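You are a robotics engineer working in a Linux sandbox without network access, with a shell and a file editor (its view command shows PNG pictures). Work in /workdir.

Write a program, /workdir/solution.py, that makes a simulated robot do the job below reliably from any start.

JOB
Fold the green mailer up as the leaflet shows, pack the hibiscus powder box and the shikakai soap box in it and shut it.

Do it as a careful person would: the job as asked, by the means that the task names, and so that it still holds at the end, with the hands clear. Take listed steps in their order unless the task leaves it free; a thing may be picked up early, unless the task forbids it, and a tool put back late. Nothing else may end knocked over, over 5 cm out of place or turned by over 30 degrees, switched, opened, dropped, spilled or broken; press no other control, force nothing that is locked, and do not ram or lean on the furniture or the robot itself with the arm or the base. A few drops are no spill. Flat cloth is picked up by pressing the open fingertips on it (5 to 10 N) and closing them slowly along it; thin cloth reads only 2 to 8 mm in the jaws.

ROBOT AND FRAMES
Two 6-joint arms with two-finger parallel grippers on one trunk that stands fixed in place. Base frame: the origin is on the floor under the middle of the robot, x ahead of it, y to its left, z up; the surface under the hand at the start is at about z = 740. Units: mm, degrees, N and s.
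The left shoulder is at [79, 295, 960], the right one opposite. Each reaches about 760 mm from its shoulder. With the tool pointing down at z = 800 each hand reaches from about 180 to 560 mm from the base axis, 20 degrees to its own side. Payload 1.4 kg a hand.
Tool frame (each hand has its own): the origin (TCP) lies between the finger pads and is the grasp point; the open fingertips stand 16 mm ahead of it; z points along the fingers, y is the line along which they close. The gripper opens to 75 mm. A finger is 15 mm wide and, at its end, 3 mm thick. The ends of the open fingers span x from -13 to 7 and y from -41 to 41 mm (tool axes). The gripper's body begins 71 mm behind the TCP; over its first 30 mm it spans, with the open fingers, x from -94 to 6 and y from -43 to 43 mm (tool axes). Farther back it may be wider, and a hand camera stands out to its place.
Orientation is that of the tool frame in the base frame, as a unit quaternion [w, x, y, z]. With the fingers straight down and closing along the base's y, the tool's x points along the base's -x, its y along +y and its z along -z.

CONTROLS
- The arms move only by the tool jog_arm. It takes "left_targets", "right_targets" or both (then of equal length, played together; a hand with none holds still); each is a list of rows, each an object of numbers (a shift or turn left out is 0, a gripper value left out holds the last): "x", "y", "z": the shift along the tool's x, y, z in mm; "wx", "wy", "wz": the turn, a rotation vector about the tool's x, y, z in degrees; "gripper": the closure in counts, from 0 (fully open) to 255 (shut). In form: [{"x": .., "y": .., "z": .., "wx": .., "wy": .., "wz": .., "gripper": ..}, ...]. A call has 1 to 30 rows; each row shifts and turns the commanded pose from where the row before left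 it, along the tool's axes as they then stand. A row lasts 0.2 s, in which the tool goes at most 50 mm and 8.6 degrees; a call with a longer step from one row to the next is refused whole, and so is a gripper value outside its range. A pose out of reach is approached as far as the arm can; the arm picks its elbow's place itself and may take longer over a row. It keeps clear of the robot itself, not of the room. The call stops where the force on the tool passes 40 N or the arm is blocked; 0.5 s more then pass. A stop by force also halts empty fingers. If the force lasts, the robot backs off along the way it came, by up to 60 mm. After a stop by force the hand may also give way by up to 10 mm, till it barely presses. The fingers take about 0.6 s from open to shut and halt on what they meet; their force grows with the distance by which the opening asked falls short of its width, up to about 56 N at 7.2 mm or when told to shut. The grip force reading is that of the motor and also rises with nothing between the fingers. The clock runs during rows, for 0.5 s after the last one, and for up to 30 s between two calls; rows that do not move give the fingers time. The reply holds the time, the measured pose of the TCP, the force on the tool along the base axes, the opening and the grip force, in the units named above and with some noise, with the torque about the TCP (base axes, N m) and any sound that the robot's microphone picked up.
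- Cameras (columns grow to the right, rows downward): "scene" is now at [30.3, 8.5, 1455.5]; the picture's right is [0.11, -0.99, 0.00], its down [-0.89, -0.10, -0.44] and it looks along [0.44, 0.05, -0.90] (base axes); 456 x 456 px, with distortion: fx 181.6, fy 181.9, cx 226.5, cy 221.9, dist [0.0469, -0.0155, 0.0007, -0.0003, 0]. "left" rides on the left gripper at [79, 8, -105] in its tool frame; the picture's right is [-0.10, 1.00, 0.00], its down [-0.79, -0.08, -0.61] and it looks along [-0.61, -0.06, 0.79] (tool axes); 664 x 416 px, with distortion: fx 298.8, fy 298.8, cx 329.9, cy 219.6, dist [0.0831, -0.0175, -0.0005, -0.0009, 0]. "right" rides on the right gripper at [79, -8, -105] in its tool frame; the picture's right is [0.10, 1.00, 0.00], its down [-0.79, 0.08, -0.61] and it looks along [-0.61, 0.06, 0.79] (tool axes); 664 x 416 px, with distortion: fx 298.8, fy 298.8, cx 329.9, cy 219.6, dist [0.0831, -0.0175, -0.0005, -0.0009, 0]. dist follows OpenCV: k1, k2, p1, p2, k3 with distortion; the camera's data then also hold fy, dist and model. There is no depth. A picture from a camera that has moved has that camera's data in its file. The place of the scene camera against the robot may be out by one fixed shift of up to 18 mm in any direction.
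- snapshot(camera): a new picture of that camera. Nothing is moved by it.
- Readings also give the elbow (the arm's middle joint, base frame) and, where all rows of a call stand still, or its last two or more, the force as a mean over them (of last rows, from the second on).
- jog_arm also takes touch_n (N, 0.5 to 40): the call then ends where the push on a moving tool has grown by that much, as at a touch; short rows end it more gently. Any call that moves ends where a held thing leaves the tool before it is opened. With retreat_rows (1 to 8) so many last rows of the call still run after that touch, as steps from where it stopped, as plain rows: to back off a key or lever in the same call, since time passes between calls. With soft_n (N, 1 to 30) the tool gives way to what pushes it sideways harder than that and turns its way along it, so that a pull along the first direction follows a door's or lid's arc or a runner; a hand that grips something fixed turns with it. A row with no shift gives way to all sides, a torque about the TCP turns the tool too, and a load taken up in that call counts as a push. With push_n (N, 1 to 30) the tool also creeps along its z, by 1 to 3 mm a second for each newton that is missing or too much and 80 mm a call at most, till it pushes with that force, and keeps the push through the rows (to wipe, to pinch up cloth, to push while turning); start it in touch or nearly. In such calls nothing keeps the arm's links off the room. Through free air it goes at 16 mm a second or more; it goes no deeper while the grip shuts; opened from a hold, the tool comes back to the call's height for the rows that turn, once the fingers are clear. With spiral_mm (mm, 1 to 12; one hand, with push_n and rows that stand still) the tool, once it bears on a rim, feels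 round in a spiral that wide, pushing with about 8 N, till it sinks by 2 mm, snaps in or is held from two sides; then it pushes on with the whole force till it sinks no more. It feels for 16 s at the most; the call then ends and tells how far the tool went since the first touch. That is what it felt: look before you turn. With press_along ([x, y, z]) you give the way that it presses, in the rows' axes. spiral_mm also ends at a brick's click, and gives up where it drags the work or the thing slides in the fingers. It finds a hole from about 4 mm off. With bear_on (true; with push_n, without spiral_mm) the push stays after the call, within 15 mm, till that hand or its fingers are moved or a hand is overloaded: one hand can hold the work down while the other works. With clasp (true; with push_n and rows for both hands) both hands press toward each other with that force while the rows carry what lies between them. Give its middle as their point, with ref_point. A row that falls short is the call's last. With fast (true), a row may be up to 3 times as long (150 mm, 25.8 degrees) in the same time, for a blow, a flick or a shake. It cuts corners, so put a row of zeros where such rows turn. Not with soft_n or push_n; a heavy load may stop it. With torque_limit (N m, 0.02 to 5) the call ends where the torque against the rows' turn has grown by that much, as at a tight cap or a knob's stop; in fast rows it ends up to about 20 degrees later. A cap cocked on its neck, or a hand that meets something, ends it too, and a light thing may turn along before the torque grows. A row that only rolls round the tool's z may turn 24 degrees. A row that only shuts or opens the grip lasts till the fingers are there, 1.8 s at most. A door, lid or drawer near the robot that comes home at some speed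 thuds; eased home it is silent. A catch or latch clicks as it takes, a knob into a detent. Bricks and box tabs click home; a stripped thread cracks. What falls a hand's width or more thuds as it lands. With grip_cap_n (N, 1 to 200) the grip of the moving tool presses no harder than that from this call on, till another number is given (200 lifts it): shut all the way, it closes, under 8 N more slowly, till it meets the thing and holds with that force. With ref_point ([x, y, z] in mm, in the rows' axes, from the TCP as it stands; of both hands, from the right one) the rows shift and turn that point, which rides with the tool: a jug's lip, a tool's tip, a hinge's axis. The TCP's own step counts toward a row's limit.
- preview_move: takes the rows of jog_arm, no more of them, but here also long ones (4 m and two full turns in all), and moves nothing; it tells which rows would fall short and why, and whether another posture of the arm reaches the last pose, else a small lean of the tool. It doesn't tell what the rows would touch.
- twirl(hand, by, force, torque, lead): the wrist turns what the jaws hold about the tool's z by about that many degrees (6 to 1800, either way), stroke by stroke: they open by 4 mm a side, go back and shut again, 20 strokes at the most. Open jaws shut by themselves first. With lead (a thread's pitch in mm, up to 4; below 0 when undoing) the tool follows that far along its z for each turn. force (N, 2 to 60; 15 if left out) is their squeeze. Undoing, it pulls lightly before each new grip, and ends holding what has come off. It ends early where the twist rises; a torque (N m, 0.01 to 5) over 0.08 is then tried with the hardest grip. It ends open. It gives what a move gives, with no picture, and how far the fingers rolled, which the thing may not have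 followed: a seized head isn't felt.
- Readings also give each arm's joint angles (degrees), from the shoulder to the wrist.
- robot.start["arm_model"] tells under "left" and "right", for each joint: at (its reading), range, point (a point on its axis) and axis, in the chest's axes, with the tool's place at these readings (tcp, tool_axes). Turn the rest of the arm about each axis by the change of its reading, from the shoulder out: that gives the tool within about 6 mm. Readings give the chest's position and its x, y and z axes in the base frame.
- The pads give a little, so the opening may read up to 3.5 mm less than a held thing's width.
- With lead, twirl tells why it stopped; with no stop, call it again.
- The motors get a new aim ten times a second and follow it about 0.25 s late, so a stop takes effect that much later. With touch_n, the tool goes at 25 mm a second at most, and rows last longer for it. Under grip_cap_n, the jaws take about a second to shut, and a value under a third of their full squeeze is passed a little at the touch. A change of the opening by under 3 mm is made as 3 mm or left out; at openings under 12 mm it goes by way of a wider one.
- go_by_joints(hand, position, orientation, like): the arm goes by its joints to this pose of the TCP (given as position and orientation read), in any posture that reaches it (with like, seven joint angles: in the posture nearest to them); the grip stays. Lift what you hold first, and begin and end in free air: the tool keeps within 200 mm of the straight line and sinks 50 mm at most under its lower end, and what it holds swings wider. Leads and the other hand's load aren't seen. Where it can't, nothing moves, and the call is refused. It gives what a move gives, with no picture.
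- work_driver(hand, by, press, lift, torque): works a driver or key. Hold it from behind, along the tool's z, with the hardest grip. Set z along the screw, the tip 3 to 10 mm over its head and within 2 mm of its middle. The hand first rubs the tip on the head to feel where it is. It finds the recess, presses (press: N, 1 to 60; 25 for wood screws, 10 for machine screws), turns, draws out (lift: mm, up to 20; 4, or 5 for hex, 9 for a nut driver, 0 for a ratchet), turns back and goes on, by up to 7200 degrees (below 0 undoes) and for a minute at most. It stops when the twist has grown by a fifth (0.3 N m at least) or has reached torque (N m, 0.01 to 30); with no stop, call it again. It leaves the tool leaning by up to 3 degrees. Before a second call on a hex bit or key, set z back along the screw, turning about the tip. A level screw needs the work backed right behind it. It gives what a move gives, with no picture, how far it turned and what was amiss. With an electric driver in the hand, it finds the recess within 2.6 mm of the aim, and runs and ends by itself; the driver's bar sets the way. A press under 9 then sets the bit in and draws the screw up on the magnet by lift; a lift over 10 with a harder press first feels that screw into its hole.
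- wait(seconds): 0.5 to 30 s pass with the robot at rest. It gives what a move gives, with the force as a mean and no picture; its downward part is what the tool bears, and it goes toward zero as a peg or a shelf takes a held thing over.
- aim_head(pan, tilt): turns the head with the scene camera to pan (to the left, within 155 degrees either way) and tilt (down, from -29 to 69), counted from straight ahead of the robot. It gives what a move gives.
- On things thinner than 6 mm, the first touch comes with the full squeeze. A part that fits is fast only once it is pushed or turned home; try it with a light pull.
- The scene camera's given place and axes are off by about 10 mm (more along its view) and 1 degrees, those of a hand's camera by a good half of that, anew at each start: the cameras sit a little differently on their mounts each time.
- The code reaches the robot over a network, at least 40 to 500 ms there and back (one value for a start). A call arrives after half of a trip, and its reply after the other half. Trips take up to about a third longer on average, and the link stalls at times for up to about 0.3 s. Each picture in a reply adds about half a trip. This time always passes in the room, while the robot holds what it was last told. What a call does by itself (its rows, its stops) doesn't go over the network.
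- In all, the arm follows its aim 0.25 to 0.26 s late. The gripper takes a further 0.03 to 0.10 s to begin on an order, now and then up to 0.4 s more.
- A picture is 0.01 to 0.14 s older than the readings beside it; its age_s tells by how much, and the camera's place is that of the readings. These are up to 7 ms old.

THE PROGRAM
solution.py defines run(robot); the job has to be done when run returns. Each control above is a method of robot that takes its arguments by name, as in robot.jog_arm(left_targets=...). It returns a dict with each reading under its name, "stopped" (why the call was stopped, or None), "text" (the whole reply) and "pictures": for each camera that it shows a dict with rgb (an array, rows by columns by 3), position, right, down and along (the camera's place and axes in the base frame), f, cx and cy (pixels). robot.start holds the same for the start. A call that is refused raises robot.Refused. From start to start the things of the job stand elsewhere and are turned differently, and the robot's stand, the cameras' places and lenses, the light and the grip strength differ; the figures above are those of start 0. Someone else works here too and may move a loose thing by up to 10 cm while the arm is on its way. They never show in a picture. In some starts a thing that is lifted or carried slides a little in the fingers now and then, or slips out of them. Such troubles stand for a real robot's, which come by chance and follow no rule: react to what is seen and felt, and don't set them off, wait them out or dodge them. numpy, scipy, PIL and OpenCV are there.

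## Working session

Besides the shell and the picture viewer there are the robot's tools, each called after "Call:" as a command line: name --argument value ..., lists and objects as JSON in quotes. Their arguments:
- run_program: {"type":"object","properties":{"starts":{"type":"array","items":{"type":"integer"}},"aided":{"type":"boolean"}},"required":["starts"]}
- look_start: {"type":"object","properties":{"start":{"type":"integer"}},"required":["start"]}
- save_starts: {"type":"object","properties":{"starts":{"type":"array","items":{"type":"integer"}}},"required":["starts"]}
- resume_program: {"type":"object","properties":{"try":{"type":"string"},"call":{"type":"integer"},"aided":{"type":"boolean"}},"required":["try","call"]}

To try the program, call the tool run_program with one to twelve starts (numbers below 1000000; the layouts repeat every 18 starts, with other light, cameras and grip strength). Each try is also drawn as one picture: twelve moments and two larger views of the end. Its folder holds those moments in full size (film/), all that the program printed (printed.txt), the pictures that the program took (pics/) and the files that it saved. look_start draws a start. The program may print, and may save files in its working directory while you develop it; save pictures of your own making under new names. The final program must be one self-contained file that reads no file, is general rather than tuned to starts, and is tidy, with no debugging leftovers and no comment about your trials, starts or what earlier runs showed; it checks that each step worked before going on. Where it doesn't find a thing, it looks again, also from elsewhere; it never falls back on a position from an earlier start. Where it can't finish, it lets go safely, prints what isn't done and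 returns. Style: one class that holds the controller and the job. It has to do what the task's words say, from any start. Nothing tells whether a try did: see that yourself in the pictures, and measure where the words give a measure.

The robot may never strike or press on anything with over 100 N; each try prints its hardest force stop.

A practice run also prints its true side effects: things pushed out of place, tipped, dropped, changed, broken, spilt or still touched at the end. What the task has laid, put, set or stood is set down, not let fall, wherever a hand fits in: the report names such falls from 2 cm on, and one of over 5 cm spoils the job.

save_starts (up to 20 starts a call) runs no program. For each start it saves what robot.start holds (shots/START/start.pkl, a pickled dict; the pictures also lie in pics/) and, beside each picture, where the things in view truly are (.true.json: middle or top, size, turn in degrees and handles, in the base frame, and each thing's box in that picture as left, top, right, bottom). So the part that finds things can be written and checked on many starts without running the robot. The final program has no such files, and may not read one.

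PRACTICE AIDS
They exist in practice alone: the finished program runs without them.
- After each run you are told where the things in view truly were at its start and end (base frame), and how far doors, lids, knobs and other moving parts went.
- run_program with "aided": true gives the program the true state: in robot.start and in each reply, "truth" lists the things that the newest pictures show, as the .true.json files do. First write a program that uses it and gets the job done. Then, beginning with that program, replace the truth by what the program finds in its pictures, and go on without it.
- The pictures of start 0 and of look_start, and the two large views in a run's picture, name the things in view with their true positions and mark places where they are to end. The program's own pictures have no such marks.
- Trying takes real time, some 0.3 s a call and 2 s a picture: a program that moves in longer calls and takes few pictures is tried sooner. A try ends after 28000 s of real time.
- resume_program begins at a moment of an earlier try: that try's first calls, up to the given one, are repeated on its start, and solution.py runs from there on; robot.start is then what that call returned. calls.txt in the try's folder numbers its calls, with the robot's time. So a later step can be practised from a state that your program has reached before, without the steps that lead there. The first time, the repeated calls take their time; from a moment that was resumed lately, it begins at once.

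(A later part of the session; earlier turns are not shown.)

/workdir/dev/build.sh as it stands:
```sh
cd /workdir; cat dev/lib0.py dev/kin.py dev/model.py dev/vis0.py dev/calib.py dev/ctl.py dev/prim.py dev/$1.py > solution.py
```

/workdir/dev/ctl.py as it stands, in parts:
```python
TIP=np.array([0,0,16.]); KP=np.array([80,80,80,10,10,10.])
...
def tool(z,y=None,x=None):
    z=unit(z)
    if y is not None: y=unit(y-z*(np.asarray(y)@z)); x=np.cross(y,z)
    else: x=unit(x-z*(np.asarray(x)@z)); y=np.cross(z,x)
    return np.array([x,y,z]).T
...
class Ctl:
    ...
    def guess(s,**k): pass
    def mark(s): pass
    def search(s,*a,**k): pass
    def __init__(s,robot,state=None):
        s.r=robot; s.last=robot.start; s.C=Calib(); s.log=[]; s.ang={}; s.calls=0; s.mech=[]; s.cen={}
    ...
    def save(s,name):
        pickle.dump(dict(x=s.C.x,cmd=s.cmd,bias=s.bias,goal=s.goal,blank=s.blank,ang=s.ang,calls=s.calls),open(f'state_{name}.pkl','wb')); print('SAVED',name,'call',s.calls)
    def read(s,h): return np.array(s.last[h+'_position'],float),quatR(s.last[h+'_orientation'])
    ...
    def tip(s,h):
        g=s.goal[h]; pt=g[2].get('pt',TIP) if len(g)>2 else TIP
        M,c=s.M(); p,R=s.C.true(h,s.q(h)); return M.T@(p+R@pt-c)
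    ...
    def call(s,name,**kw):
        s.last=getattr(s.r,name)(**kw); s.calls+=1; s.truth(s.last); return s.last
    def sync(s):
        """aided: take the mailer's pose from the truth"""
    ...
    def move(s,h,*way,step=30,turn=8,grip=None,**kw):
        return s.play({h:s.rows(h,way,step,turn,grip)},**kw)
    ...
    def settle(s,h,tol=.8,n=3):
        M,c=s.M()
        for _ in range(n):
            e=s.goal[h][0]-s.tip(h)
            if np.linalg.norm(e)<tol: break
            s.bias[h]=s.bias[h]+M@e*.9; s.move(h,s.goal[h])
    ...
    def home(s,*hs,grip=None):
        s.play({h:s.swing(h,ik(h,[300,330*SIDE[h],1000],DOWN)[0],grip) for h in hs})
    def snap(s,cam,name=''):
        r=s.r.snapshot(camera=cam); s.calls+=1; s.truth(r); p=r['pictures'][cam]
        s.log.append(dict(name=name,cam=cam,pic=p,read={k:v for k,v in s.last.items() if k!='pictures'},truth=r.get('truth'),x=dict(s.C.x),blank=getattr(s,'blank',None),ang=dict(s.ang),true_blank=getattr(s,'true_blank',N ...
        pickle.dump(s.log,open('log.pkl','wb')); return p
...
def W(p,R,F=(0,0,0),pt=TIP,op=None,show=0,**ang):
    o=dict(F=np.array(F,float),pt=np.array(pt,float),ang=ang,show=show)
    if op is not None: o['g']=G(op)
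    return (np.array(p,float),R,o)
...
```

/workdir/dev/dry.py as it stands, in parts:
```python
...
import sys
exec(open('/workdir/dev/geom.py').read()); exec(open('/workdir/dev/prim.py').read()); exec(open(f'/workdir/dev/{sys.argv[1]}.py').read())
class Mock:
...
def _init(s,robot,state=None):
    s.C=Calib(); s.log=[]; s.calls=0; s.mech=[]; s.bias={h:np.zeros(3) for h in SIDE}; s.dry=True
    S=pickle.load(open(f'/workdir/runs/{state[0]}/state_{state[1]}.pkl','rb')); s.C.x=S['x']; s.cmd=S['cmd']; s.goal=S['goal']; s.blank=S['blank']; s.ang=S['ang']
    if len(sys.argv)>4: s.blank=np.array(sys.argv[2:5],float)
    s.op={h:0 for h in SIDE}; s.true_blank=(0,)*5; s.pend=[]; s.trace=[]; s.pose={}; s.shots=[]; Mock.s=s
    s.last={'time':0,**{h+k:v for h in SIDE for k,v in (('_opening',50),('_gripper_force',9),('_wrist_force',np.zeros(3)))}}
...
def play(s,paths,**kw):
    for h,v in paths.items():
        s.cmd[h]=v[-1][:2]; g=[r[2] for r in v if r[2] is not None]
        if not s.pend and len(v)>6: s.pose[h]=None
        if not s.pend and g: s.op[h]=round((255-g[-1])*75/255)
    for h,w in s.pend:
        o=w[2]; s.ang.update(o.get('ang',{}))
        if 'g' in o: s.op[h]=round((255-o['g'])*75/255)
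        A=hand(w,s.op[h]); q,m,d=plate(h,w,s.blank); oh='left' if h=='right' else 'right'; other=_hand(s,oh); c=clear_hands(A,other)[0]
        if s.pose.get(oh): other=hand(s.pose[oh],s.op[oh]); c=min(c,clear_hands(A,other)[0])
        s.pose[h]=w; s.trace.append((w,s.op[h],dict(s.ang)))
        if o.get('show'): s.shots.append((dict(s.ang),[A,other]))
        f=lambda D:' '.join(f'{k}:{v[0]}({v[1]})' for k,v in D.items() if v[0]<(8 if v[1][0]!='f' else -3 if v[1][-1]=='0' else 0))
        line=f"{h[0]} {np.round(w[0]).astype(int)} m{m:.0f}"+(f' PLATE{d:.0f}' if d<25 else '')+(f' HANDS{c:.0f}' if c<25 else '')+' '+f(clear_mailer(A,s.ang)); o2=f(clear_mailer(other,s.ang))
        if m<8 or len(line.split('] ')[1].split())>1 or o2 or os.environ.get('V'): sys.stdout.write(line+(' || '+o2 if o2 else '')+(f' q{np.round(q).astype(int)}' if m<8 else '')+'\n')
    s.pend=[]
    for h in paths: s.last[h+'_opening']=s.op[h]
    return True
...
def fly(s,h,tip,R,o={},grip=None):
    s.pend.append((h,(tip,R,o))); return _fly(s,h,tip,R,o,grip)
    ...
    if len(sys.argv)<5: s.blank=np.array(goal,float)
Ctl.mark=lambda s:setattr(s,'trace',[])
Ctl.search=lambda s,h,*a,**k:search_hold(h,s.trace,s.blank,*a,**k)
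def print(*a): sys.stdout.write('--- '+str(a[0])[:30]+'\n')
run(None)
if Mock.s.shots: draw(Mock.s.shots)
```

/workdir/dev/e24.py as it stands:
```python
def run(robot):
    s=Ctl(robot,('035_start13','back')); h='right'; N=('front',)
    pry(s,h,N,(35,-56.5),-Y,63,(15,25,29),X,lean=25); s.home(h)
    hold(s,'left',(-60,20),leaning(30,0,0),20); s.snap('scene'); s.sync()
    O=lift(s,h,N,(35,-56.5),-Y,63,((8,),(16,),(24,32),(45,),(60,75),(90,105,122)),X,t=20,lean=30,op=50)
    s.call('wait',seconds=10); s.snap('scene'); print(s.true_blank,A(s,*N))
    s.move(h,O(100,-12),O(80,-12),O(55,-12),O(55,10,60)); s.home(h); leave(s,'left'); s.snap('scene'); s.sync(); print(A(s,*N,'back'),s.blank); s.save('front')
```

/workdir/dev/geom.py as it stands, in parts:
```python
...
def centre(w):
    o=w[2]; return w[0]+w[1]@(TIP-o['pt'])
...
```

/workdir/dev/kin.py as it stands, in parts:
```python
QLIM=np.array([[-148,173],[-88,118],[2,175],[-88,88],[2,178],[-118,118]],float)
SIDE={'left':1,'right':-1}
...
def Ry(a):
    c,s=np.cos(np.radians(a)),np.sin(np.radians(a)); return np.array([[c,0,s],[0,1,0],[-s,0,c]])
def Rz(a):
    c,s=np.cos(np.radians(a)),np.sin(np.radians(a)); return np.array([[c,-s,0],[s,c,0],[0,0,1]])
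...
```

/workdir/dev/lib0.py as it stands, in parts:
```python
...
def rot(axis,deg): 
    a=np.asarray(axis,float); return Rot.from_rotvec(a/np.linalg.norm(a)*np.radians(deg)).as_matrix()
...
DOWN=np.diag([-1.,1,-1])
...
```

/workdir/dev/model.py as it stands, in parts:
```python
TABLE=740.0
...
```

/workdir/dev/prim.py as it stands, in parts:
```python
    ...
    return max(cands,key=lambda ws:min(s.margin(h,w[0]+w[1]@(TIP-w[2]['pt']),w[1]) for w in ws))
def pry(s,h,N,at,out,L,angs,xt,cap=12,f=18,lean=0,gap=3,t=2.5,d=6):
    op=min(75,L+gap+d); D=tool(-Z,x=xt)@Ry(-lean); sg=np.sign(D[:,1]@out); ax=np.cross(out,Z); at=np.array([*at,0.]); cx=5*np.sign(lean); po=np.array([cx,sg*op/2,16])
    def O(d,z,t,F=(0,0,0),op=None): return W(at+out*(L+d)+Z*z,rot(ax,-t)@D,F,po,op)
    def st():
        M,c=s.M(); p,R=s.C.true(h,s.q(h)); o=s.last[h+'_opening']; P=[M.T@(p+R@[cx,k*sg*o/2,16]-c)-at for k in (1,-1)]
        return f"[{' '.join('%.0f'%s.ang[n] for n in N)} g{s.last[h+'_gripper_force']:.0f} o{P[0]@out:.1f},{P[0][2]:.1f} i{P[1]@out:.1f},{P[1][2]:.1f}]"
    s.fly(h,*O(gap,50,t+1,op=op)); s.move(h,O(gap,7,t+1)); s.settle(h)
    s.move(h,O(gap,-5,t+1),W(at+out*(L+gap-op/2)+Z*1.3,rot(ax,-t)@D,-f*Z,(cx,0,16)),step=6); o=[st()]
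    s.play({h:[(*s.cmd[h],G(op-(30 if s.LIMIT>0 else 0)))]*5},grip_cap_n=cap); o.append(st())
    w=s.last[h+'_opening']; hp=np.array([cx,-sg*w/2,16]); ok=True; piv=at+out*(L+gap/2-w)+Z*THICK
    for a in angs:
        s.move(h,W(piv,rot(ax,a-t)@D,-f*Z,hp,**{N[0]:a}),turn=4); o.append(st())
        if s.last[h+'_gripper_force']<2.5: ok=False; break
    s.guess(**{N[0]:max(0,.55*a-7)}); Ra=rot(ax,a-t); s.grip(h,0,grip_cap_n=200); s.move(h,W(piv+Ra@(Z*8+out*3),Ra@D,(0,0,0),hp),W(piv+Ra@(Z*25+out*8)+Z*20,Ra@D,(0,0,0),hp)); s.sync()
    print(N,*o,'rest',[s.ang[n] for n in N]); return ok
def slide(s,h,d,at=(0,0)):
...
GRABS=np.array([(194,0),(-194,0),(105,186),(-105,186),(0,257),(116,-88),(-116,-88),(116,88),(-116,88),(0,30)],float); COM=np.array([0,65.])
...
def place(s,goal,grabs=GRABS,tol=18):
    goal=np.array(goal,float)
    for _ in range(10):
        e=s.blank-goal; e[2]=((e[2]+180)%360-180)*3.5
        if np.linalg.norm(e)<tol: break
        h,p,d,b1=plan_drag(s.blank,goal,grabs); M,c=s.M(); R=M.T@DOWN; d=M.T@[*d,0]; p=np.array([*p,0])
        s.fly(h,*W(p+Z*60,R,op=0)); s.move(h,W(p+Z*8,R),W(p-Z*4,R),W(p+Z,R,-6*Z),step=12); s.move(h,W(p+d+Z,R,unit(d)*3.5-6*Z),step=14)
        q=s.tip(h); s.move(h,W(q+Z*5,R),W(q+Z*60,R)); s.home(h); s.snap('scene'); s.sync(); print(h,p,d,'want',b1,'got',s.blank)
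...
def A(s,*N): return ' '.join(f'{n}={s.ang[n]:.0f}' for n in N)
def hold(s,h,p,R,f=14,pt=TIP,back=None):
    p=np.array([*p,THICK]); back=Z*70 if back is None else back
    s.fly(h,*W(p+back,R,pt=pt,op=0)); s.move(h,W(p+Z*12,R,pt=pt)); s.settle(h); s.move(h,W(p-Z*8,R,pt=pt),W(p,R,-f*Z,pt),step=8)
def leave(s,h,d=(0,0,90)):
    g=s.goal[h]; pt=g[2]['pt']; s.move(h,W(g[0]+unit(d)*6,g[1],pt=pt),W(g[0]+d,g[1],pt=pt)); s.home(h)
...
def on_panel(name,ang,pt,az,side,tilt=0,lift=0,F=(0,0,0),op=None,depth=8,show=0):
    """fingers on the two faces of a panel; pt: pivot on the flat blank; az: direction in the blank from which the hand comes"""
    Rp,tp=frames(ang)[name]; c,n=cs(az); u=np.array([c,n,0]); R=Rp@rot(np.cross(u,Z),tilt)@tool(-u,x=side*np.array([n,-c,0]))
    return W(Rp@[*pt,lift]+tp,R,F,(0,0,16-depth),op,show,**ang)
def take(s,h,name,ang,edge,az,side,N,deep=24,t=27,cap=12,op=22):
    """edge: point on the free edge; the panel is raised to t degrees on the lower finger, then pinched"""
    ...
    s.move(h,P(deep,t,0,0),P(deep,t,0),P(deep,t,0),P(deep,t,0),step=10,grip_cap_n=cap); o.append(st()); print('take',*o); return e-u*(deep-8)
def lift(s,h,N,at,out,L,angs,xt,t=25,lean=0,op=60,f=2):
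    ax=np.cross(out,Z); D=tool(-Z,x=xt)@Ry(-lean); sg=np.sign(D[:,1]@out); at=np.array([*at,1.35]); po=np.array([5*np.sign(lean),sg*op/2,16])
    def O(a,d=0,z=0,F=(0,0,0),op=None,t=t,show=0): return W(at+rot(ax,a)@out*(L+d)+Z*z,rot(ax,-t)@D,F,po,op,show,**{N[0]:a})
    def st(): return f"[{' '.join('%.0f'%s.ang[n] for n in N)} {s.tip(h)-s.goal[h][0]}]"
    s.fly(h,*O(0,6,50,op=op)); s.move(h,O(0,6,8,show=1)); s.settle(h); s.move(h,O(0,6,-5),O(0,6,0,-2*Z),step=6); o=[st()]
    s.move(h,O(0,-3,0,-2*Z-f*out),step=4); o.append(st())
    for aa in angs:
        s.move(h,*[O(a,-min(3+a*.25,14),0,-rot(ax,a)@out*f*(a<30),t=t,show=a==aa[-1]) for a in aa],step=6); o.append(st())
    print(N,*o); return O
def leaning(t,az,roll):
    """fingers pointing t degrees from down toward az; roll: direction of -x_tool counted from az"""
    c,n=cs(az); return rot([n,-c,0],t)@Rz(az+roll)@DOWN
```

Call:
resume_program --try "035_start13" --call 93 --aided true

```text
start 13: the program ran to its end; ended at 242 s after 38 calls; force stops 0; side effects: none; picture: runs/042_start13/film.png
truly, at the start (base frame, mm): green mailer middle [409.0, -35.0, 741.0], turned -80.0 degrees; hibiscus powder box middle [502.0, 205.0, 749.0], turned 17.0 degrees; green mailer inside top [413.0, -35.0, 743.0], turned -80.0 degrees; shikakai soap box middle [372.0, 252.0, 749.0], turned -177.0 degrees; green mailer left inner wall middle [376.0, 156.0, 741.0], turned to 0.0 degrees (shut 90.0, open 0.0); green mailer left wall top middle [382.0, 122.0, 741.0], turned to 0.0 degrees (shut 90.0, open 0.0); green mailer left outer wall middle [388.0, 88.0, 741.0], turned to -0.0 degrees (shut 90.0, open 0.0); green mailer left front ear middle [304.0, 63.0, 741.0], turned to -0.0 degrees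 (shut 90.0, open 0.0); folded uniform shorts middle [378.0, -617.0, 763.0], turned -90.0 degrees; green mailer left back ear middle [475.0, 93.0, 741.0], turned to 0.0 degrees (shut 90.0, open 0.0); folded uniform shorts middle [366.0, -627.0, 747.0], turned -91.0 degrees; green mailer right inner wall middle [442.0, -227.0, 741.0], turned to 0.0 degrees (shut 90.0, open 0.0); green mailer left lid wing middle [563.0, 98.0, 741.0], turned to 0.0 degrees (shut 90.0, open 0.0); green mailer front wall middle [323.0, -50.0, 741.0], turned to 0.0 degrees (shut 90.0, open 0.0); green mailer right front ear middle [343.0, -163.0, 741.0], turned to -0.0 degrees (shut 90.0, open 0.0); green mailer right wall top middle [436.0, -193.0, 741.0], turned to 0.0 degrees (shut 90.0, open 0.0)
truly, at the end (base frame, mm): green mailer middle [387.0, -23.0, 741.0], turned -88.0 degrees; hibiscus powder box middle [502.0, 205.0, 749.0], turned 17.0 degrees; green mailer inside top [391.0, -22.0, 743.0], turned -88.0 degrees; shikakai soap box middle [372.0, 252.0, 749.0], turned -177.0 degrees; green mailer right inner wall middle [393.0, -217.0, 742.0], turned to -0.0 degrees (shut 90.0, open 0.0); green mailer right wall top middle [392.0, -182.0, 742.0], turned to -0.0 degrees (shut 90.0, open 0.0); green mailer left inner wall middle [381.0, 172.0, 742.0], turned to 0.1 degrees (shut 90.0, open 0.0); green mailer right front ear middle [305.0, -140.0, 746.0], turned to 0.0 degrees (shut 90.0, open 0.0); green mailer right lid wing middle [500.0, -124.0, 847.0], turned to 12.1 degrees (shut 90.0, open 0.0); green mailer right outer wall middle [391.0, -147.0, 742.0], turned to 0.0 degrees (shut 90.0, open 0.0); green mailer left wall top middle [382.0, 137.0, 742.0], turned to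 -0.1 degrees (shut 90.0, open 0.0); green mailer right back ear middle [462.0, -135.0, 768.0], turned to 0.2 degrees (shut 90.0, open 0.0); green mailer left front ear middle [297.0, 90.0, 746.0], turned to 0.1 degrees (shut 90.0, open 0.0); green mailer left lid wing middle [498.0, 86.0, 845.0], turned to 0.1 degrees (shut 90.0, open 0.0); green mailer left outer wall middle [383.0, 102.0, 742.0], turned to 0.1 degrees (shut 90.0, open 0.0); green mailer left back ear middle [455.0, 95.0, 768.0], turned to 0.1 degrees (shut 90.0, open 0.0)
truly, parts that move: green mailer left inner wall turns from 90 (shut) to 0 (open) degrees: 0 at the start, 0 to 0.1 on the way, 0.1 at the end; green mailer left wall top turns from 90 (shut) to 0 (open) degrees: 0 at the start, -0.1 to 0 on the way, -0.1 at the end; green mailer left outer wall turns from 90 (shut) to 0 (open) degrees: -0 at the start, -0 to 0.2 on the way, 0.1 at the end; green mailer left front ear turns from 90 (shut) to 0 (open) degrees: -0 at the start, -0 to 0.1 on the way, 0.1 at the end; green mailer left back ear turns from 90 (shut) to 0 (open) degrees: 0 at the start, 0 to 0.1 on the way, 0.1 at the end; green mailer right inner wall turns from 90 (shut) to 0 (open) degrees: 0 at the start, 0 to 0 on the way, -0 at the end; green mailer left lid wing turns from 90 (shut) to 0 (open) degrees: 0 at the start, 0 to 0.1 on the way, 0.1 at the end; green mailer front wall turns from 90 (shut) to 0 (open) degrees: 0 at the start, 0 to 25 on the way, 9.1 at the end
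('front',) [0 g0 o67.8,-1.3 i-3.6,1.0] [0 g8 o66.4,-1.2 i0.8,0.6] [14 g11 o63.5,14.7 i0.2,1.2] [25 g8 o57.4,24.7 i-2.5,1.2] [8 g0 o41.3,19.1 i2.6,1.4] rest [7.6]
('front',) [8 [ 0.4  0.7 -0.1]] [8 [2.5 1.2 0. ]] [11 [ 2.3 -0.1 -3.6]] [16 [ 2.3 -2.6 -5.7]] [18 [  4.3 -13.5  -9.8]] [20 [  6.4 -20.5 -13.9]] [9 [-1.7 -3.4 -4. ]] [9 [-0.9 -1.9 -0.4]]
(387.0, -22.0, 741.0, -88.0, 0) front=9
front=9 back=60 [387.  -22.7 -88.2]
SAVED front call 131
```

```bash
cd /workdir; python3 - <<'EOF'
p='/workdir/dev/prim.py'; t=open(p).read()
i=t.index('def lift('); j=t.index('def leaning')
t=t[:i]+'''def lift(s,h,N,at,out,L,angs,xt,t=25,lean=0,op=60,f=2,deep=15):
    ax=np.cross(out,Z); D=rot(ax,-t)@tool(-Z,x=xt)@Ry(-lean); sg=np.sign(D[:,1]@out); at=np.array([*at,1.35]); po=np.array([5*np.sign(lean),sg*op/2,16])
    def P(d,z,F=(0,0,0),op=None): return W(at+out*(L+d)+Z*(z-1.35),D,F,po,op)
    def O(a,d=0,z=0,F=(0,0,0),show=0):
        Ra=rot(ax,a); e=at+Ra@(out*L-Z*1.35); k=min(deep,e[2]*.8); u=rot(ax,max(a,90-t))@out
        return W(e-u*k+out*d+Z*z,D,F,po,None,show,**{N[0]:a})
    def st(): return f"[{' '.join('%.0f'%s.ang[n] for n in N)} {s.tip(h)-s.goal[h][0]}]"
    s.fly(h,*P(6,50,op=op)); s.move(h,P(6,8)); s.settle(h); s.move(h,P(6,-4),P(6,0,-2*Z),step=6); o=[st()]
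    s.move(h,P(-3,1),step=4); o.append(st())
    for aa in angs:
        s.move(h,*[O(a,F=rot(ax,a)@Z*f*(1+a/60),show=a==aa[-1]) for a in aa],step=6); o.append(st())
    print(N,*o); return O
'''+t[j:]
t=t.replace("        if s.last[h+'_gripper_force']<2.5: ok=False; break\n    s.guess","        if s.last[h+'_gripper_force']<2.5: ok=False; break\n    if ok and dwell: s.call('wait',seconds=dwell); o.append(st())\n    s.guess").replace("t=2.5,d=6):","t=2.5,d=6,dwell=5):")
open(p,'w').write(t)
EOF
sed -i 's/(15,25,29)/(15,22)/; s/O(100,-12),O(80,-12),O(55,-12),O(55,10,60)/O(100),O(80),O(55),O(55,10,60)/' dev/e24.py
cd dev; python3 dry.py e24 | grep -v HANDS[12][0-9]; sh build.sh e24
```

```text
r [  35 -122   -5] m44 table:-6(f+1_0)
--- ('front',)
l [-60  20  -5] m62 table:-8(f+1_0)
r [  35 -126   -4] m25 table:-5(f+1_0)
--- ('front',)
--- (0, 0, 0, 0, 0)
--- front=55 back=63
```

Call:
resume_program --try "035_start13" --call 93 --aided true

```text
start 13: the program ran to its end; ended at 248 s after 40 calls; force stops 0; side effects: none; picture: runs/043_start13/film.png
truly, at the start (base frame, mm): green mailer middle [409.0, -35.0, 741.0], turned -80.0 degrees; hibiscus powder box middle [502.0, 205.0, 749.0], turned 17.0 degrees; green mailer inside top [413.0, -35.0, 743.0], turned -80.0 degrees; shikakai soap box middle [372.0, 252.0, 749.0], turned -177.0 degrees; green mailer left inner wall middle [376.0, 156.0, 741.0], turned to 0.0 degrees (shut 90.0, open 0.0); green mailer left wall top middle [382.0, 122.0, 741.0], turned to 0.0 degrees (shut 90.0, open 0.0); green mailer left outer wall middle [388.0, 88.0, 741.0], turned to -0.0 degrees (shut 90.0, open 0.0); green mailer left front ear middle [304.0, 63.0, 741.0], turned to -0.0 degrees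 (shut 90.0, open 0.0); folded uniform shorts middle [378.0, -617.0, 763.0], turned -90.0 degrees; green mailer left back ear middle [475.0, 93.0, 741.0], turned to 0.0 degrees (shut 90.0, open 0.0); folded uniform shorts middle [366.0, -627.0, 747.0], turned -91.0 degrees; green mailer right inner wall middle [442.0, -227.0, 741.0], turned to 0.0 degrees (shut 90.0, open 0.0); green mailer left lid wing middle [563.0, 98.0, 741.0], turned to 0.0 degrees (shut 90.0, open 0.0); green mailer front wall middle [323.0, -50.0, 741.0], turned to 0.0 degrees (shut 90.0, open 0.0); green mailer right front ear middle [343.0, -163.0, 741.0], turned to -0.0 degrees (shut 90.0, open 0.0); green mailer right wall top middle [436.0, -193.0, 741.0], turned to 0.0 degrees (shut 90.0, open 0.0)
truly, at the end (base frame, mm): green mailer middle [390.0, -23.0, 741.0], turned -86.0 degrees; hibiscus powder box middle [502.0, 205.0, 749.0], turned 17.0 degrees; green mailer inside top [394.0, -23.0, 743.0], turned -86.0 degrees; shikakai soap box middle [372.0, 252.0, 749.0], turned -177.0 degrees; green mailer right inner wall middle [402.0, -217.0, 742.0], turned to -0.0 degrees (shut 90.0, open 0.0); green mailer left inner wall middle [378.0, 171.0, 742.0], turned to 0.1 degrees (shut 90.0, open 0.0); green mailer right wall top middle [400.0, -183.0, 742.0], turned to -0.0 degrees (shut 90.0, open 0.0); green mailer right front ear middle [311.0, -143.0, 745.0], turned to 0.0 degrees (shut 90.0, open 0.0); green mailer left wall top middle [380.0, 136.0, 742.0], turned to -0.1 degrees (shut 90.0, open 0.0); green mailer right outer wall middle [398.0, -148.0, 742.0], turned to 0.0 degrees (shut 90.0, open 0.0); green mailer right lid wing middle [507.0, -121.0, 847.0], turned to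 12.1 degrees (shut 90.0, open 0.0); green mailer left lid wing middle [497.0, 89.0, 845.0], turned to 0.1 degrees (shut 90.0, open 0.0); green mailer right back ear middle [469.0, -133.0, 768.0], turned to 0.2 degrees (shut 90.0, open 0.0); green mailer left front ear middle [297.0, 86.0, 745.0], turned to 0.1 degrees (shut 90.0, open 0.0); green mailer left outer wall middle [382.0, 102.0, 742.0], turned to 0.1 degrees (shut 90.0, open 0.0); green mailer left back ear middle [454.0, 96.0, 768.0], turned to 0.1 degrees (shut 90.0, open 0.0)
truly, parts that move: green mailer left inner wall turns from 90 (shut) to 0 (open) degrees: 0 at the start, 0 to 0.1 on the way, 0.1 at the end; green mailer left wall top turns from 90 (shut) to 0 (open) degrees: 0 at the start, -0.1 to 0 on the way, -0.1 at the end; green mailer left outer wall turns from 90 (shut) to 0 (open) degrees: -0 at the start, -0 to 0.1 on the way, 0.1 at the end; green mailer left front ear turns from 90 (shut) to 0 (open) degrees: -0 at the start, -0 to 0.1 on the way, 0.1 at the end; green mailer left back ear turns from 90 (shut) to 0 (open) degrees: 0 at the start, 0 to 0.1 on the way, 0.1 at the end; green mailer right inner wall turns from 90 (shut) to 0 (open) degrees: 0 at the start, 0 to 0 on the way, -0 at the end; green mailer left lid wing turns from 90 (shut) to 0 (open) degrees: 0 at the start, 0 to 0.1 on the way, 0.1 at the end; green mailer front wall turns from 90 (shut) to 0 (open) degrees: 0 at the start, 0 to 20.7 on the way, 6.6 at the end
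('front',) [0 g0 o68.1,-1.5 i-3.2,1.0] [0 g12 o66.0,-1.4 i4.9,0.4] [14 g10 o64.0,13.8 i4.7,1.1] [21 g8 o60.3,20.7 i3.0,1.4] [21 g8 o60.0,20.7 i2.6,1.4] rest [5.5]
('front',) [6 [-0.3 -0.2  1.2]] [6 [-0.8 -5.6  0.4]] [6 [-4.6 -1.3  2.2]] [6 [-3.8 -3.5  0.5]] [16 [-2.7 -7.1 -3.4]] [7 [-10.5  16.3  11.3]] [7 [-9.7 32.7 19.9]] [7 [ 3.3 24.2  7.7]]
(390.0, -23.0, 741.0, -86.0, 0) front=7
front=7 back=60 [390.  -23.  -86.3]
SAVED front call 133
```

```bash
cd /workdir; python3 - <<'EOF'
p='/workdir/dev/prim.py'; t=open(p).read()
i=t.index('def lift('); j=t.index('def leaning')
t=t[:i]+'''def lift(s,h,N,at,out,L,angs,xt,t=25,lean=0,op=50,f=1,deep=20):
    """f: the hinge's strength against that of the front wall"""
    ax=np.cross(out,Z); D=rot(ax,-t)@tool(-Z,x=xt)@Ry(-lean); sg=np.sign(D[:,1]@out); at=np.array([*at,1.35]); po=np.array([5*np.sign(lean),sg*op/2,16]); a0=s.ang[N[0]]; k0=L*np.sin(np.radians(a0))
    def P(d,z,F=(0,0,0),op=None): return W(at+out*(L+d)+Z*(z-1.35),D,F,po,op)
    def O(a,d=0,z=0,show=0):
        Ra=rot(ax,a); e=at+Ra@(out*L-Z*1.35); k=np.interp(a+t,[45,80],[k0,deep]); u=rot(ax,max(a,90-t))@out
        F=Ra@(Z*f*min(.12*(a-a0),.055*a+.8)-out*np.interp(a+t,[45,65],[2,0]))
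        return W(e-u*k+out*d+Z*z,D,F,po,None,show,**{N[0]:a})
    def st(): return f"[{' '.join('%.0f'%s.ang[n] for n in N)} {s.tip(h)-s.goal[h][0]}]"
    s.fly(h,*P(6,50,op=op)); s.move(h,P(6,8)); s.settle(h); s.move(h,P(6,-3),P(6,0,-1*Z),step=6); o=[st()]
    s.move(h,P(-2,1,-2*out),step=4); o.append(st())
    for aa in angs:
        s.move(h,*[O(a,show=a==aa[-1]) for a in aa],step=6); o.append(st())
    print(N,*o)
    def Q(a,op=None,f=0,d=0,show=0): return W(at+rot(ax,a)@out*d,rot(ax,a-90+t)@D,-f*Z,np.array([po[0],0,16])+(D.T@rot(ax,90-t)@out)*-(L-deep),op,show,**{N[0]:a})
    return Q
'''+t[j:]
open(p,'w').write(t)
EOF
cat > dev/e24.py <<'EOF'
def run(robot):
    s=Ctl(robot,('035_start13','back')); h='right'; N=('front',)
    pry(s,h,N,(25,-56.5),-Y,63,(15,25),X,lean=25,dwell=0); s.home(h)
    hold(s,'left',(-45,25),leaning(35,0,0),22); s.snap('scene'); s.sync()
    Q=lift(s,h,N,(25,-56.5),-Y,63,((10,),(16,),(24,32),(40,48),(56,64)),X,t=24,lean=30)
    s.move(h,Q(66,0),Q(66,0),Q(66,0),Q(66,0)); print(A(s,*N),s.last[h+'_opening'],s.true_blank)
    leave(s,'left')
    for aa in ((80,95),(110,124)): s.move(h,*[Q(a,f=10,show=1) for a in aa]); print(A(s,*N),s.last[h+'_opening'],s.true_blank)
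    s.call('wait',seconds=10); s.snap('scene'); print(s.true_blank,A(s,*N))
    s.move(h,Q(100,f=5),Q(70,f=5),Q(70,25),Q(70,25),Q(70,25,d=70)); s.home(h); s.snap('scene'); s.sync(); print(A(s,*N,'back'),s.blank); s.save('front')
EOF
cd dev; python3 dry.py e24 | grep -v 'HANDS[2][0-9] *$'; sh build.sh e24
```

```text
r [  25 -122   -5] m45 table:-6(f+1_0)
--- ('front',)
l [-45  25  -5] m58 table:-9(f+1_0)
r [  25 -126   -3] m24 table:-5(f+1_0)
--- ('front',)
--- front=66
--- front=95
--- front=124
--- (0, 0, 0, 0, 0)
--- front=70 back=63
```

Call:
resume_program --try "035_start13" --call 93 --aided true

```text
start 13: the program ran to its end; ended at 247 s after 40 calls; force stops 0; side effects: none; picture: runs/044_start13/film.png
truly, at the start (base frame, mm): green mailer middle [409.0, -35.0, 741.0], turned -80.0 degrees; hibiscus powder box middle [502.0, 205.0, 749.0], turned 17.0 degrees; green mailer inside top [413.0, -35.0, 743.0], turned -80.0 degrees; shikakai soap box middle [372.0, 252.0, 749.0], turned -177.0 degrees; green mailer left inner wall middle [376.0, 156.0, 741.0], turned to 0.0 degrees (shut 90.0, open 0.0); green mailer left wall top middle [382.0, 122.0, 741.0], turned to 0.0 degrees (shut 90.0, open 0.0); green mailer left outer wall middle [388.0, 88.0, 741.0], turned to -0.0 degrees (shut 90.0, open 0.0); green mailer left front ear middle [304.0, 63.0, 741.0], turned to -0.0 degrees (shut 90.0, open 0.0); folded uniform shorts middle [378.0, -617.0, 763.0], turned -90.0 degrees; green mailer left back ear middle [475.0, 93.0, 741.0], turned to 0.0 degrees (shut 90.0, open 0.0); folded uniform shorts middle [366.0, -627.0, 747.0], turned -91.0 degrees; green mailer right inner wall middle [442.0, -227.0, 741.0], turned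 to 0.0 degrees (shut 90.0, open 0.0); green mailer left lid wing middle [563.0, 98.0, 741.0], turned to 0.0 degrees (shut 90.0, open 0.0); green mailer front wall middle [323.0, -50.0, 741.0], turned to 0.0 degrees (shut 90.0, open 0.0); green mailer right front ear middle [343.0, -163.0, 741.0], turned to -0.0 degrees (shut 90.0, open 0.0); green mailer right wall top middle [436.0, -193.0, 741.0], turned to 0.0 degrees (shut 90.0, open 0.0)
truly, at the end (base frame, mm): green mailer middle [407.0, -26.0, 741.0], turned -80.0 degrees; hibiscus powder box middle [502.0, 205.0, 749.0], turned 17.0 degrees; green mailer inside top [411.0, -26.0, 743.0], turned -80.0 degrees; shikakai soap box middle [372.0, 252.0, 749.0], turned -177.0 degrees; green mailer right front ear middle [343.0, -155.0, 745.0], turned to 0.0 degrees (shut 90.0, open 0.0); green mailer right inner wall middle [442.0, -217.0, 742.0], turned to -0.0 degrees (shut 90.0, open 0.0); green mailer left inner wall middle [372.0, 165.0, 742.0], turned to 0.1 degrees (shut 90.0, open 0.0); green mailer right wall top middle [436.0, -184.0, 742.0], turned to -0.0 degrees (shut 90.0, open 0.0); green mailer left wall top middle [378.0, 131.0, 742.0], turned to -0.2 degrees (shut 90.0, open 0.0); green mailer right outer wall middle [430.0, -149.0, 742.0], turned to 0.3 degrees (shut 90.0, open 0.0); green mailer left lid wing middle [504.0, 99.0, 842.0], turned to 0.1 degrees (shut 90.0, open 0.0); green mailer right lid wing middle [538.0, -109.0, 845.0], turned to 11.8 degrees (shut 90.0, open 0.0); green mailer left outer wall middle [384.0, 97.0, 742.0], turned to 0.5 degrees (shut 90.0, open 0.0); green mailer left back ear middle [457.0, 100.0, 767.0], turned to 0.1 degrees (shut 90.0, open 0.0);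 green mailer left front ear middle [301.0, 71.0, 745.0], turned to 0.0 degrees (shut 90.0, open 0.0); green mailer right back ear middle [499.0, -126.0, 767.0], turned to 0.2 degrees (shut 90.0, open 0.0)
truly, parts that move: green mailer left inner wall turns from 90 (shut) to 0 (open) degrees: 0 at the start, 0 to 0.1 on the way, 0.1 at the end; green mailer left wall top turns from 90 (shut) to 0 (open) degrees: 0 at the start, -0.2 to 0 on the way, -0.2 at the end; green mailer left outer wall turns from 90 (shut) to 0 (open) degrees: -0 at the start, -0 to 0.6 on the way, 0.5 at the end; green mailer left front ear turns from 90 (shut) to 0 (open) degrees: -0 at the start, -0 to -0 on the way, 0 at the end; green mailer left back ear turns from 90 (shut) to 0 (open) degrees: 0 at the start, 0 to 0.1 on the way, 0.1 at the end; green mailer right inner wall turns from 90 (shut) to 0 (open) degrees: 0 at the start, 0 to 0 on the way, -0 at the end; green mailer left lid wing turns from 90 (shut) to 0 (open) degrees: 0 at the start, 0 to 0.1 on the way, 0.1 at the end; green mailer front wall turns from 90 (shut) to 0 (open) degrees: 0 at the start, 0 to 23.3 on the way, 7.1 at the end
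('front',) [0 g0 o68.4,-1.3 i-3.0,0.9] [0 g10 o65.3,-1.4 i4.7,0.4] [13 g10 o63.3,13.4 i4.1,1.1] [23 g11 o57.8,22.8 i3.2,1.7] rest [4.7]
('front',) [5 [0.  0.2 1.5]] [5 [ 0.6 -5.6  1. ]] [5 [-0.4 -0.3 -1.6]] [10 [-0.4 -0.9 -2.1]] [18 [-0.2 -6.6 -5. ]] [21 [  5.6 -13.7  -9.4]] [23 [ 15.5 -16.4 -13.4]]
front=7 0.0 (407.0, -26.0, 741.0, -80.0, 0)
front=7 0.0 (406.0, -27.0, 741.0, -80.0, 0)
front=7 0.0 (407.0, -26.0, 741.0, -80.0, 0)
(407.0, -26.0, 741.0, -80.0, 0) front=7
front=7 back=58 [407.  -26.3 -79.5]
SAVED front call 133
```

```bash
cd /workdir; cat >> dev/geom.py <<'EOF'
def ikv(h,P,Rt):
    """vectorised joint margin and plate clearance"""
    s=SIDE[h]; R6=Rt@DOWN; Wp=P-R6@[-44,0,-166.3]; Wr=Wp-[60,300.*s,960]; a=np.arctan2(Wr[:,1],Wr[:,0]); c,n=np.cos(a)[:,None],np.sin(a)[:,None]
    M0=c*R6[:,0]+n*R6[:,1]; M1=-n*R6[:,0]+c*R6[:,1]; pitch=np.arctan2(M0[:,2],R6[:,2,2]); side=-np.arcsin(np.clip(M1[:,2],-1,1)); roll=np.arctan2(M1[:,0],M1[:,1])
    u=np.hypot(Wr[:,0],Wr[:,1])-20+74*np.sin(pitch); v=Wr[:,2]+74*np.cos(pitch); d=np.hypot(u,v); L=np.hypot(245,60); b=np.arccos(np.clip((d*d-264**2-L*L)/(2*264*L),-1,1))
    q2=np.arctan2(u,v)-np.arctan2(L*np.sin(b),264+L*np.cos(b)); q3=b+np.arctan2(60,245); q=np.degrees(np.c_[-s*a,q2,q3,pitch+np.pi-q2-q3,np.pi/2+s*side,s*roll])
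    m=np.minimum(np.minimum(q-QLIM[:,0],QLIM[:,1]-q).min(1),(264+L-d)/2)
    wr=np.c_[60+(u+20)*c[:,0],0*u,960+v]; Q=np.stack([wr,Wp,Wp+Rt[:,:,2]*80,P+Rt@[82,0,-112]],1)
    return m,np.hypot(np.maximum(Q[...,0]-148,0),np.maximum(abs(Q[...,2]-883)-10,0)).min(1)-38
def feas_map(ways,yaws):
    xs=np.arange(300,541,30); ys=np.arange(150,-251,-50); rows=['']*len(xs)
    for yaw in yaws:
        M=Rz(yaw); B=np.array([[x,y,TABLE] for x in xs for y in ys]); m=np.full(len(B),99.); pl=m.copy()
        for h,w in ways:
            a,b=ikv(h,B+M@(centre(w)-w[1]@TIP),np.broadcast_to(M@w[1],(len(B),3,3))); m=np.minimum(m,a); pl=np.minimum(pl,b)
        ch=np.where(m<3,'.',np.where(pl<12,'p',np.minimum(m//3,9).astype(int).astype(str))).reshape(len(xs),-1)
        rows=[r+' '+''.join(c) for r,c in zip(rows,ch)]
    sys.stdout.write('yaw '+''.join(f'{y:<10d}' for y in yaws)+' (columns y 150..-250)\n'+''.join(f'{x}{r}\n' for x,r in list(zip(xs,rows))[::-1]))
EOF
python3 - <<'EOF'
p='/workdir/dev/dry.py'; t=open(p).read()
t=t.replace("s.trace.append((w,s.op[h],dict(s.ang)))","s.trace.append((w,s.op[h],dict(s.ang))); s.all.append((h,w))").replace("s.trace=[];","s.trace=[]; s.all=[];")
t=t.replace("Ctl.mark=lambda s:setattr(s,'trace',[])","Ctl.mark=lambda s:(setattr(s,'trace',[]),setattr(s,'all',[]))\nCtl.map=lambda s,*y:feas_map(s.all,y)")
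t=t.replace("if m<8 or len","if os.environ.get('Q'): continue\n        if m<8 or len").replace("v[0]<(8 if v[1][0]!='f' else -3 if v[1][-1]=='0' else 0))","v[0]<(8 if v[1][0]!='f' else (-10 if k=='table' else -3) if v[1][-1]=='0' else 0))").replace("if c<25","if c<18").replace("if d<25","if d<15")
t=t.replace("sys.stdout.write('--- '+str(a[0])[:30]+'\\n')","sys.stdout.write('' if os.environ.get('Q') else '--- '+str(a[0])[:30]+'\\n')")
open(p,'w').write(t)
p='/workdir/dev/ctl.py'; t=open(p).read()
t=t.replace("    def mark(s): pass\n","    def mark(s): pass\n    def map(s,*a): pass\n"); open(p,'w').write(t)
EOF
cat > dev/e26.py <<'EOF'
def run(robot):
    s=Ctl(robot,('035_start13','back')); h='right'; N=('front',)
    for ln,az in ((0,-90),(15,-70)):
        s.mark(); pry(s,h,N,(25,-56.5),-Y,63,(15,25),X,lean=ln,dwell=0); s.home(h)
        hold(s,'left',(-10,10),leaning(30,-20,0),22); s.ang['front']=6
        pt=take(s,h,'front',{'front':6},(25,-119.5),az,-1,N,t=33)
        s.move(h,*[on_panel('front',dict(front=a),pt,az,-1) for a in (50,70,90,110,124)]); s.map(-90,-70,-50,-30,-10,10,30)
EOF
cd dev; Q=1 python3 dry.py e26
```

```text
yaw -90       -70       -50       -30       -10       10        30         (columns y 150..-250)
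540 ......... ......... ......... ......... ......... ......... .........
510 ......... ......... ......... ......... ......... ......... .........
480 ......... ......... ......... ......... ......... ......... .........
450 ......... ......... ......... ......... ......... ......... .........
420 ......... ......... ......... ......... ......... ......... .........
390 ......p.. ......... ......... ......... ......... ......... .........
360 ....ppp.. ......... ......... ......... ......... ......... .........
330 ...pppp.. ....p.... ......... ......... ......... ......... .........
300 ..ppppp.. ....p.... ......... ......... ......... ......... .........
yaw -90       -70       -50       -30       -10       10        30         (columns y 150..-250)
540 ......... ......... ......... ......... ......... ......... .........
510 ......... ......... ......... ......... ......... ......... .........
480 ......... ......... ......... ......... ......... ......... .........
450 ......... ......... ......... ......... ......... ......... .........
420 ....p.... ......... ......... ......... ......... ......... .........
390 ...pp.... ......... ......... ......... ......... ......... .........
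360 ..ppp.... ......... ......... ......... ......... ......... .........
330 .pppp.... ......... ......... ......... ......... ......... .........
300 pppppp... ..p...... ......... ......... ......... ......... .........
```

```bash
cd /workdir; cat > dev/e26.py <<'EOF'
def run(robot):
    s=Ctl(robot,('035_start13','back')); h='right'; N=('front',)
    s.mark(); pry(s,h,N,(25,-56.5),-Y,63,(15,25),X,lean=0,dwell=0); s.map(-130,-110,-90,-70,-50,-30,-10,10,30); s.ang['front']=6
    for xt,ln in ((X,0),(X,25),(-X,0)):
        s.mark(); lift(s,h,N,(25,-56.5),-Y,63,((10,),(16,),(24,32),(40,48),(56,64),(90,120)),xt,t=48,lean=ln); s.ang['front']=6
        s.map(-130,-110,-90,-70,-50,-30,-10,10,30)
EOF
cd dev; Q=1 python3 dry.py e26
```

```text
yaw -130      -110      -90       -70       -50       -30       -10       10        30         (columns y 150..-250)
540 ........1 ......... ......... ......... ......... ......... ......... ......... .........
510 .....1344 ......122 .......12 .......22 ......1.. ......... ......... ......... .........
480 ....25666 .....2444 .....1334 .....1244 .....21.. ......... ......... ......... .........
450 ...267888 ....35666 ....23456 ....13454 ....132.. ......... ......... ......... .........
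420 ..1689999 ...467788 ...245677 ...135675 ...1352.. ...1..... ......... ......... .........
390 ..3999999 ..3678999 ..1467788 ...356785 ...2563.. ...2..... ......... ......... .........
360 ..6999999 ..6899999 ..3678998 ..2467885 ..14674.. ..231.... ......... ......... .........
330 .pppppppp .37999998 .25789986 ..3678865 ..357851. ..352.... ......... ......... .........
300 .pppppppp .pppppppp .47899864 .25789643 .1468852. .14641... .1....... ......... .........
yaw -130      -110      -90       -70       -50       -30       -10       10        30         (columns y 150..-250)
540 ....18999 ..3999999 .79999986 999999763 998652... 32....... ......... ......... .........
510 ....39999 ..5999999 399999864 999997543 999753... 421...... ......... ......... .........
480 ....59999 ..7999998 599999742 999985322 999863... 531...... ......... ......... .........
450 ....59999 ..8999996 7999995p. 99996pp.. 999643... 542...... ......... ......... .........
420 ....ppppp .pppppppp pppppppp. pppppp... 998ppp... 653...... ......... ......... .........
390 ....ppppp .pppppppp ppppppp.. ppppp.... pppp..... 7641..... ......... ......... .........
360 ....ppppp .pppppppp ppppppp.. ppppp.... pppp..... 87pp..... ......... ......... .........
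330 ....ppppp .pppppppp ppppppp.. ppppp.... pppp..... ppp...... 1........ ......... .........
300 ....ppppp ..ppppppp ppppppp.. ppppp.... ppp...... ppp...... 2........ ......... .........
yaw -130      -110      -90       -70       -50       -30       -10       10        30         (columns y 150..-250)
540 ..6999999 699999976 999998655 9999974.. 8642..... ......... ......... ......... .........
510 ..7999999 999999853 999996433 9999764.. 9752..... ......... ......... ......... .........
480 ..9999997 9999996pp 999974ppp 9997544.. 9863..... ......... ......... ......... .........
450 .19999996 99999ppp. 99pppp... 9985321.. 9974..... 1........ ......... ......... .........
420 .pppppppp ppppppp.. pppppp... ppppp.... 99751.... 2........ ......... ......... .........
390 .pppppppp ppppppp.. ppppp.... pppp..... 98531.... 3........ ......... ......... .........
360 .pppppppp ppppppp.. ppppp.... pppp..... pppp..... 41....... ......... ......... .........
330 .ppppppp. ppppppp.. ppppp.... ppp...... ppp...... 53....... ......... ......... .........
300 .ppppppp. ppppppp.. ppppp.... ppp...... pp....... 741...... ......... ......... .........
yaw -130      -110      -90       -70       -50       -30       -10       10        30         (columns y 150..-250)
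540 ......... ......... .....2565 245799999 999999999 799999999 ..34552.. ......... .........
510 ......... ......... .....1433 234687678 999999999 999999999 15799973. ......... .........
480 ......... ......... ......2pp 123564446 999999999 999999999 699999973 ......... .........
450 ......... ......... ......... .12432224 899877899 999999999 999999995 .14432... .........
420 ......... ......... ......... ..1pp...2 797555689 999999999 999999996 2699852.. .........
390 ......... ......... ......... ...p....p ppppppppp 999999999 999999997 79999741. .........
360 ......... ......... ......... ......... pppp..ppp 998778999 999999998 99999963. ..11.....
330 ......... ......... ......... ......... ppp....pp ppppppppp 999999998 999999852 146532...
300 ......... ......... ......... ......... ppp....pp ppppppppp 999999999 999999963 5897642..
```

```bash
cd /workdir; cat > dev/e26.py <<'EOF'
def run(robot):
    s=Ctl(robot,('035_start13','back')); h='right'; N=('front',)
    place(s,(410,-40,-30),GRABS[[0,1,5,6]],tol=30); s.save('turned')
    pry(s,h,N,(25,-56.5),-Y,63,(15,26),-X,lean=0,dwell=0); s.home(h)
    hold(s,'left',(-10,15),leaning(25,-30,0),22); s.snap('scene'); s.sync(); s.mark()
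    O=lift(s,h,N,(25,-56.5),-Y,63,((10,),(16,),(24,32),(40,48),(56,64),(80,95),(110,122)),-X,t=50,lean=0,op=30)
    s.search('left',(-30,0),(0,25))
    s.call('wait',seconds=10); s.snap('scene'); print(s.true_blank,A(s,*N))
    s.move(h,O(100),O(80),O(60),O(55,40,40)); s.home(h); leave(s,'left'); s.snap('scene'); s.sync(); print(A(s,*N,'back'),s.blank); s.save('front')
EOF
python3 - <<'EOF'
p='/workdir/dev/prim.py'; t=open(p).read()
i=t.index('    def Q(a,op=None,f=0'); j=t.index('def leaning')
t=t[:i]+'    return O\n'+t[j:]
t=t.replace("k=np.interp(a+t,[45,80],[k0,deep])","k=np.interp(a+t,[55,85],[k0,deep])").replace("min(.12*(a-a0),.055*a+.8)","min(.15*(a-a0),.06*a+1)")
open(p,'w').write(t)
EOF
cd dev; python3 dry.py e26
```

```text
r [ 25 -46  49] m6  q[ 28  58  60  82 102  61]
--- ('front',)
l [-10  15  73] m57 wingL:4(cam)
l [-10  15  15] m62 lid:3(cam) wingL:-13(cam)
l [-10  15  -5] m63 back:4(cam) lid:-2(cam) bearL:-3(cam) wingL:-15(cam)
l [-10  15   3] m63 lid:0(cam) bearL:4(cam) wingL:-15(cam)
r [  25 -126   50] m33  || lid:0(cam) bearL:4(cam) wingL:-15(cam)
r [  25 -126    8] m33  || lid:0(cam) bearL:4(cam) wingL:-15(cam)
r [  25 -126   -3] m33  || lid:0(cam) bearL:4(cam) wingL:-15(cam)
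r [  25 -126    0] m33  || lid:0(cam) bearL:4(cam) wingL:-15(cam)
r [  25 -118    1] m34  || lid:0(cam) bearL:4(cam) wingL:-15(cam)
r [  25 -111    5] m34  || lid:0(cam) bearL:4(cam) wingL:-15(cam)
r [  25 -108    9] m34  || lid:0(cam) bearL:4(cam) wingL:-15(cam)
r [  25 -103   16] m35  || lid:0(cam) bearL:4(cam) wingL:-15(cam)
r [ 25 -96  22] m36  || lid:0(cam) bearL:4(cam) wingL:-15(cam)
r [ 25 -90  28] m36  || lid:0(cam) bearL:4(cam) wingL:-15(cam)
r [ 25 -86  32] m37  || lid:0(cam) bearL:4(cam) wingL:-15(cam)
r [ 25 -82  36] m37  || lid:0(cam) bearL:4(cam) wingL:-15(cam)
r [ 25 -77  39] m38  || lid:0(cam) bearL:4(cam) wingL:-15(cam)
r [ 25 -65  43] m40  || lid:0(cam) bearL:4(cam) wingL:-15(cam)
r [ 25 -54  44] m41 HANDS11  || lid:0(cam) bearL:4(cam) wingL:-15(cam)
r [ 25 -43  42] m43 HANDS7  || lid:0(cam) bearL:4(cam) wingL:-15(cam)
r [ 25 -35  39] m44 HANDS5  || lid:0(cam) bearL:4(cam) wingL:-15(cam)
--- ('front',)
   hold score 31 at (-30,0) t25 az330 roll45 hands 37 mailer 15 m 71
   hold score 29 at (-30,25) t25 az0 roll0 hands 32 mailer 20 m 72
   hold score 27 at (-30,25) t35 az0 roll0 hands 42 mailer 13 m 59
   hold score 27 at (0,25) t35 az0 roll0 hands 31 mailer 13 m 68
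   hold score 24 at (-30,0) t25 az270 roll90 hands 28 mailer 12 m 25
   hold score 24 at (-30,25) t15 az30 roll0 hands 34 mailer 11 m 49
--- (0, 0, 0, 0, 0)
r [ 25 -50  44] m42 HANDS10  || lid:0(cam) bearL:4(cam) wingL:-15(cam)
r [ 25 -65  43] m40  || lid:0(cam) bearL:4(cam) wingL:-15(cam)
r [ 25 -79  38] m38  || lid:0(cam) bearL:4(cam) wingL:-15(cam)
r [  25 -122   76] m34  || lid:0(cam) bearL:4(cam) wingL:-15(cam)
l [-10  15   9] m62 lid:1(cam) wingL:-15(cam)
--- front=55 back=63
```

```bash
cd /workdir/dev; sed -i "s/(-10,15),leaning(25,-30,0),22/(-10,20),leaning(33,0,0),22/; s/(25,-56.5)/(18,-56.5)/g; /s.search/d" e26.py; python3 dry.py e26 | head; sh build.sh e26
```

```text
r [ 18 -46  49] m6  q[ 29  57  62  82 102  61]
--- ('front',)
r [ 18 -35  39] m43 HANDS16 
--- ('front',)
--- (0, 0, 0, 0, 0)
--- front=55 back=63
```

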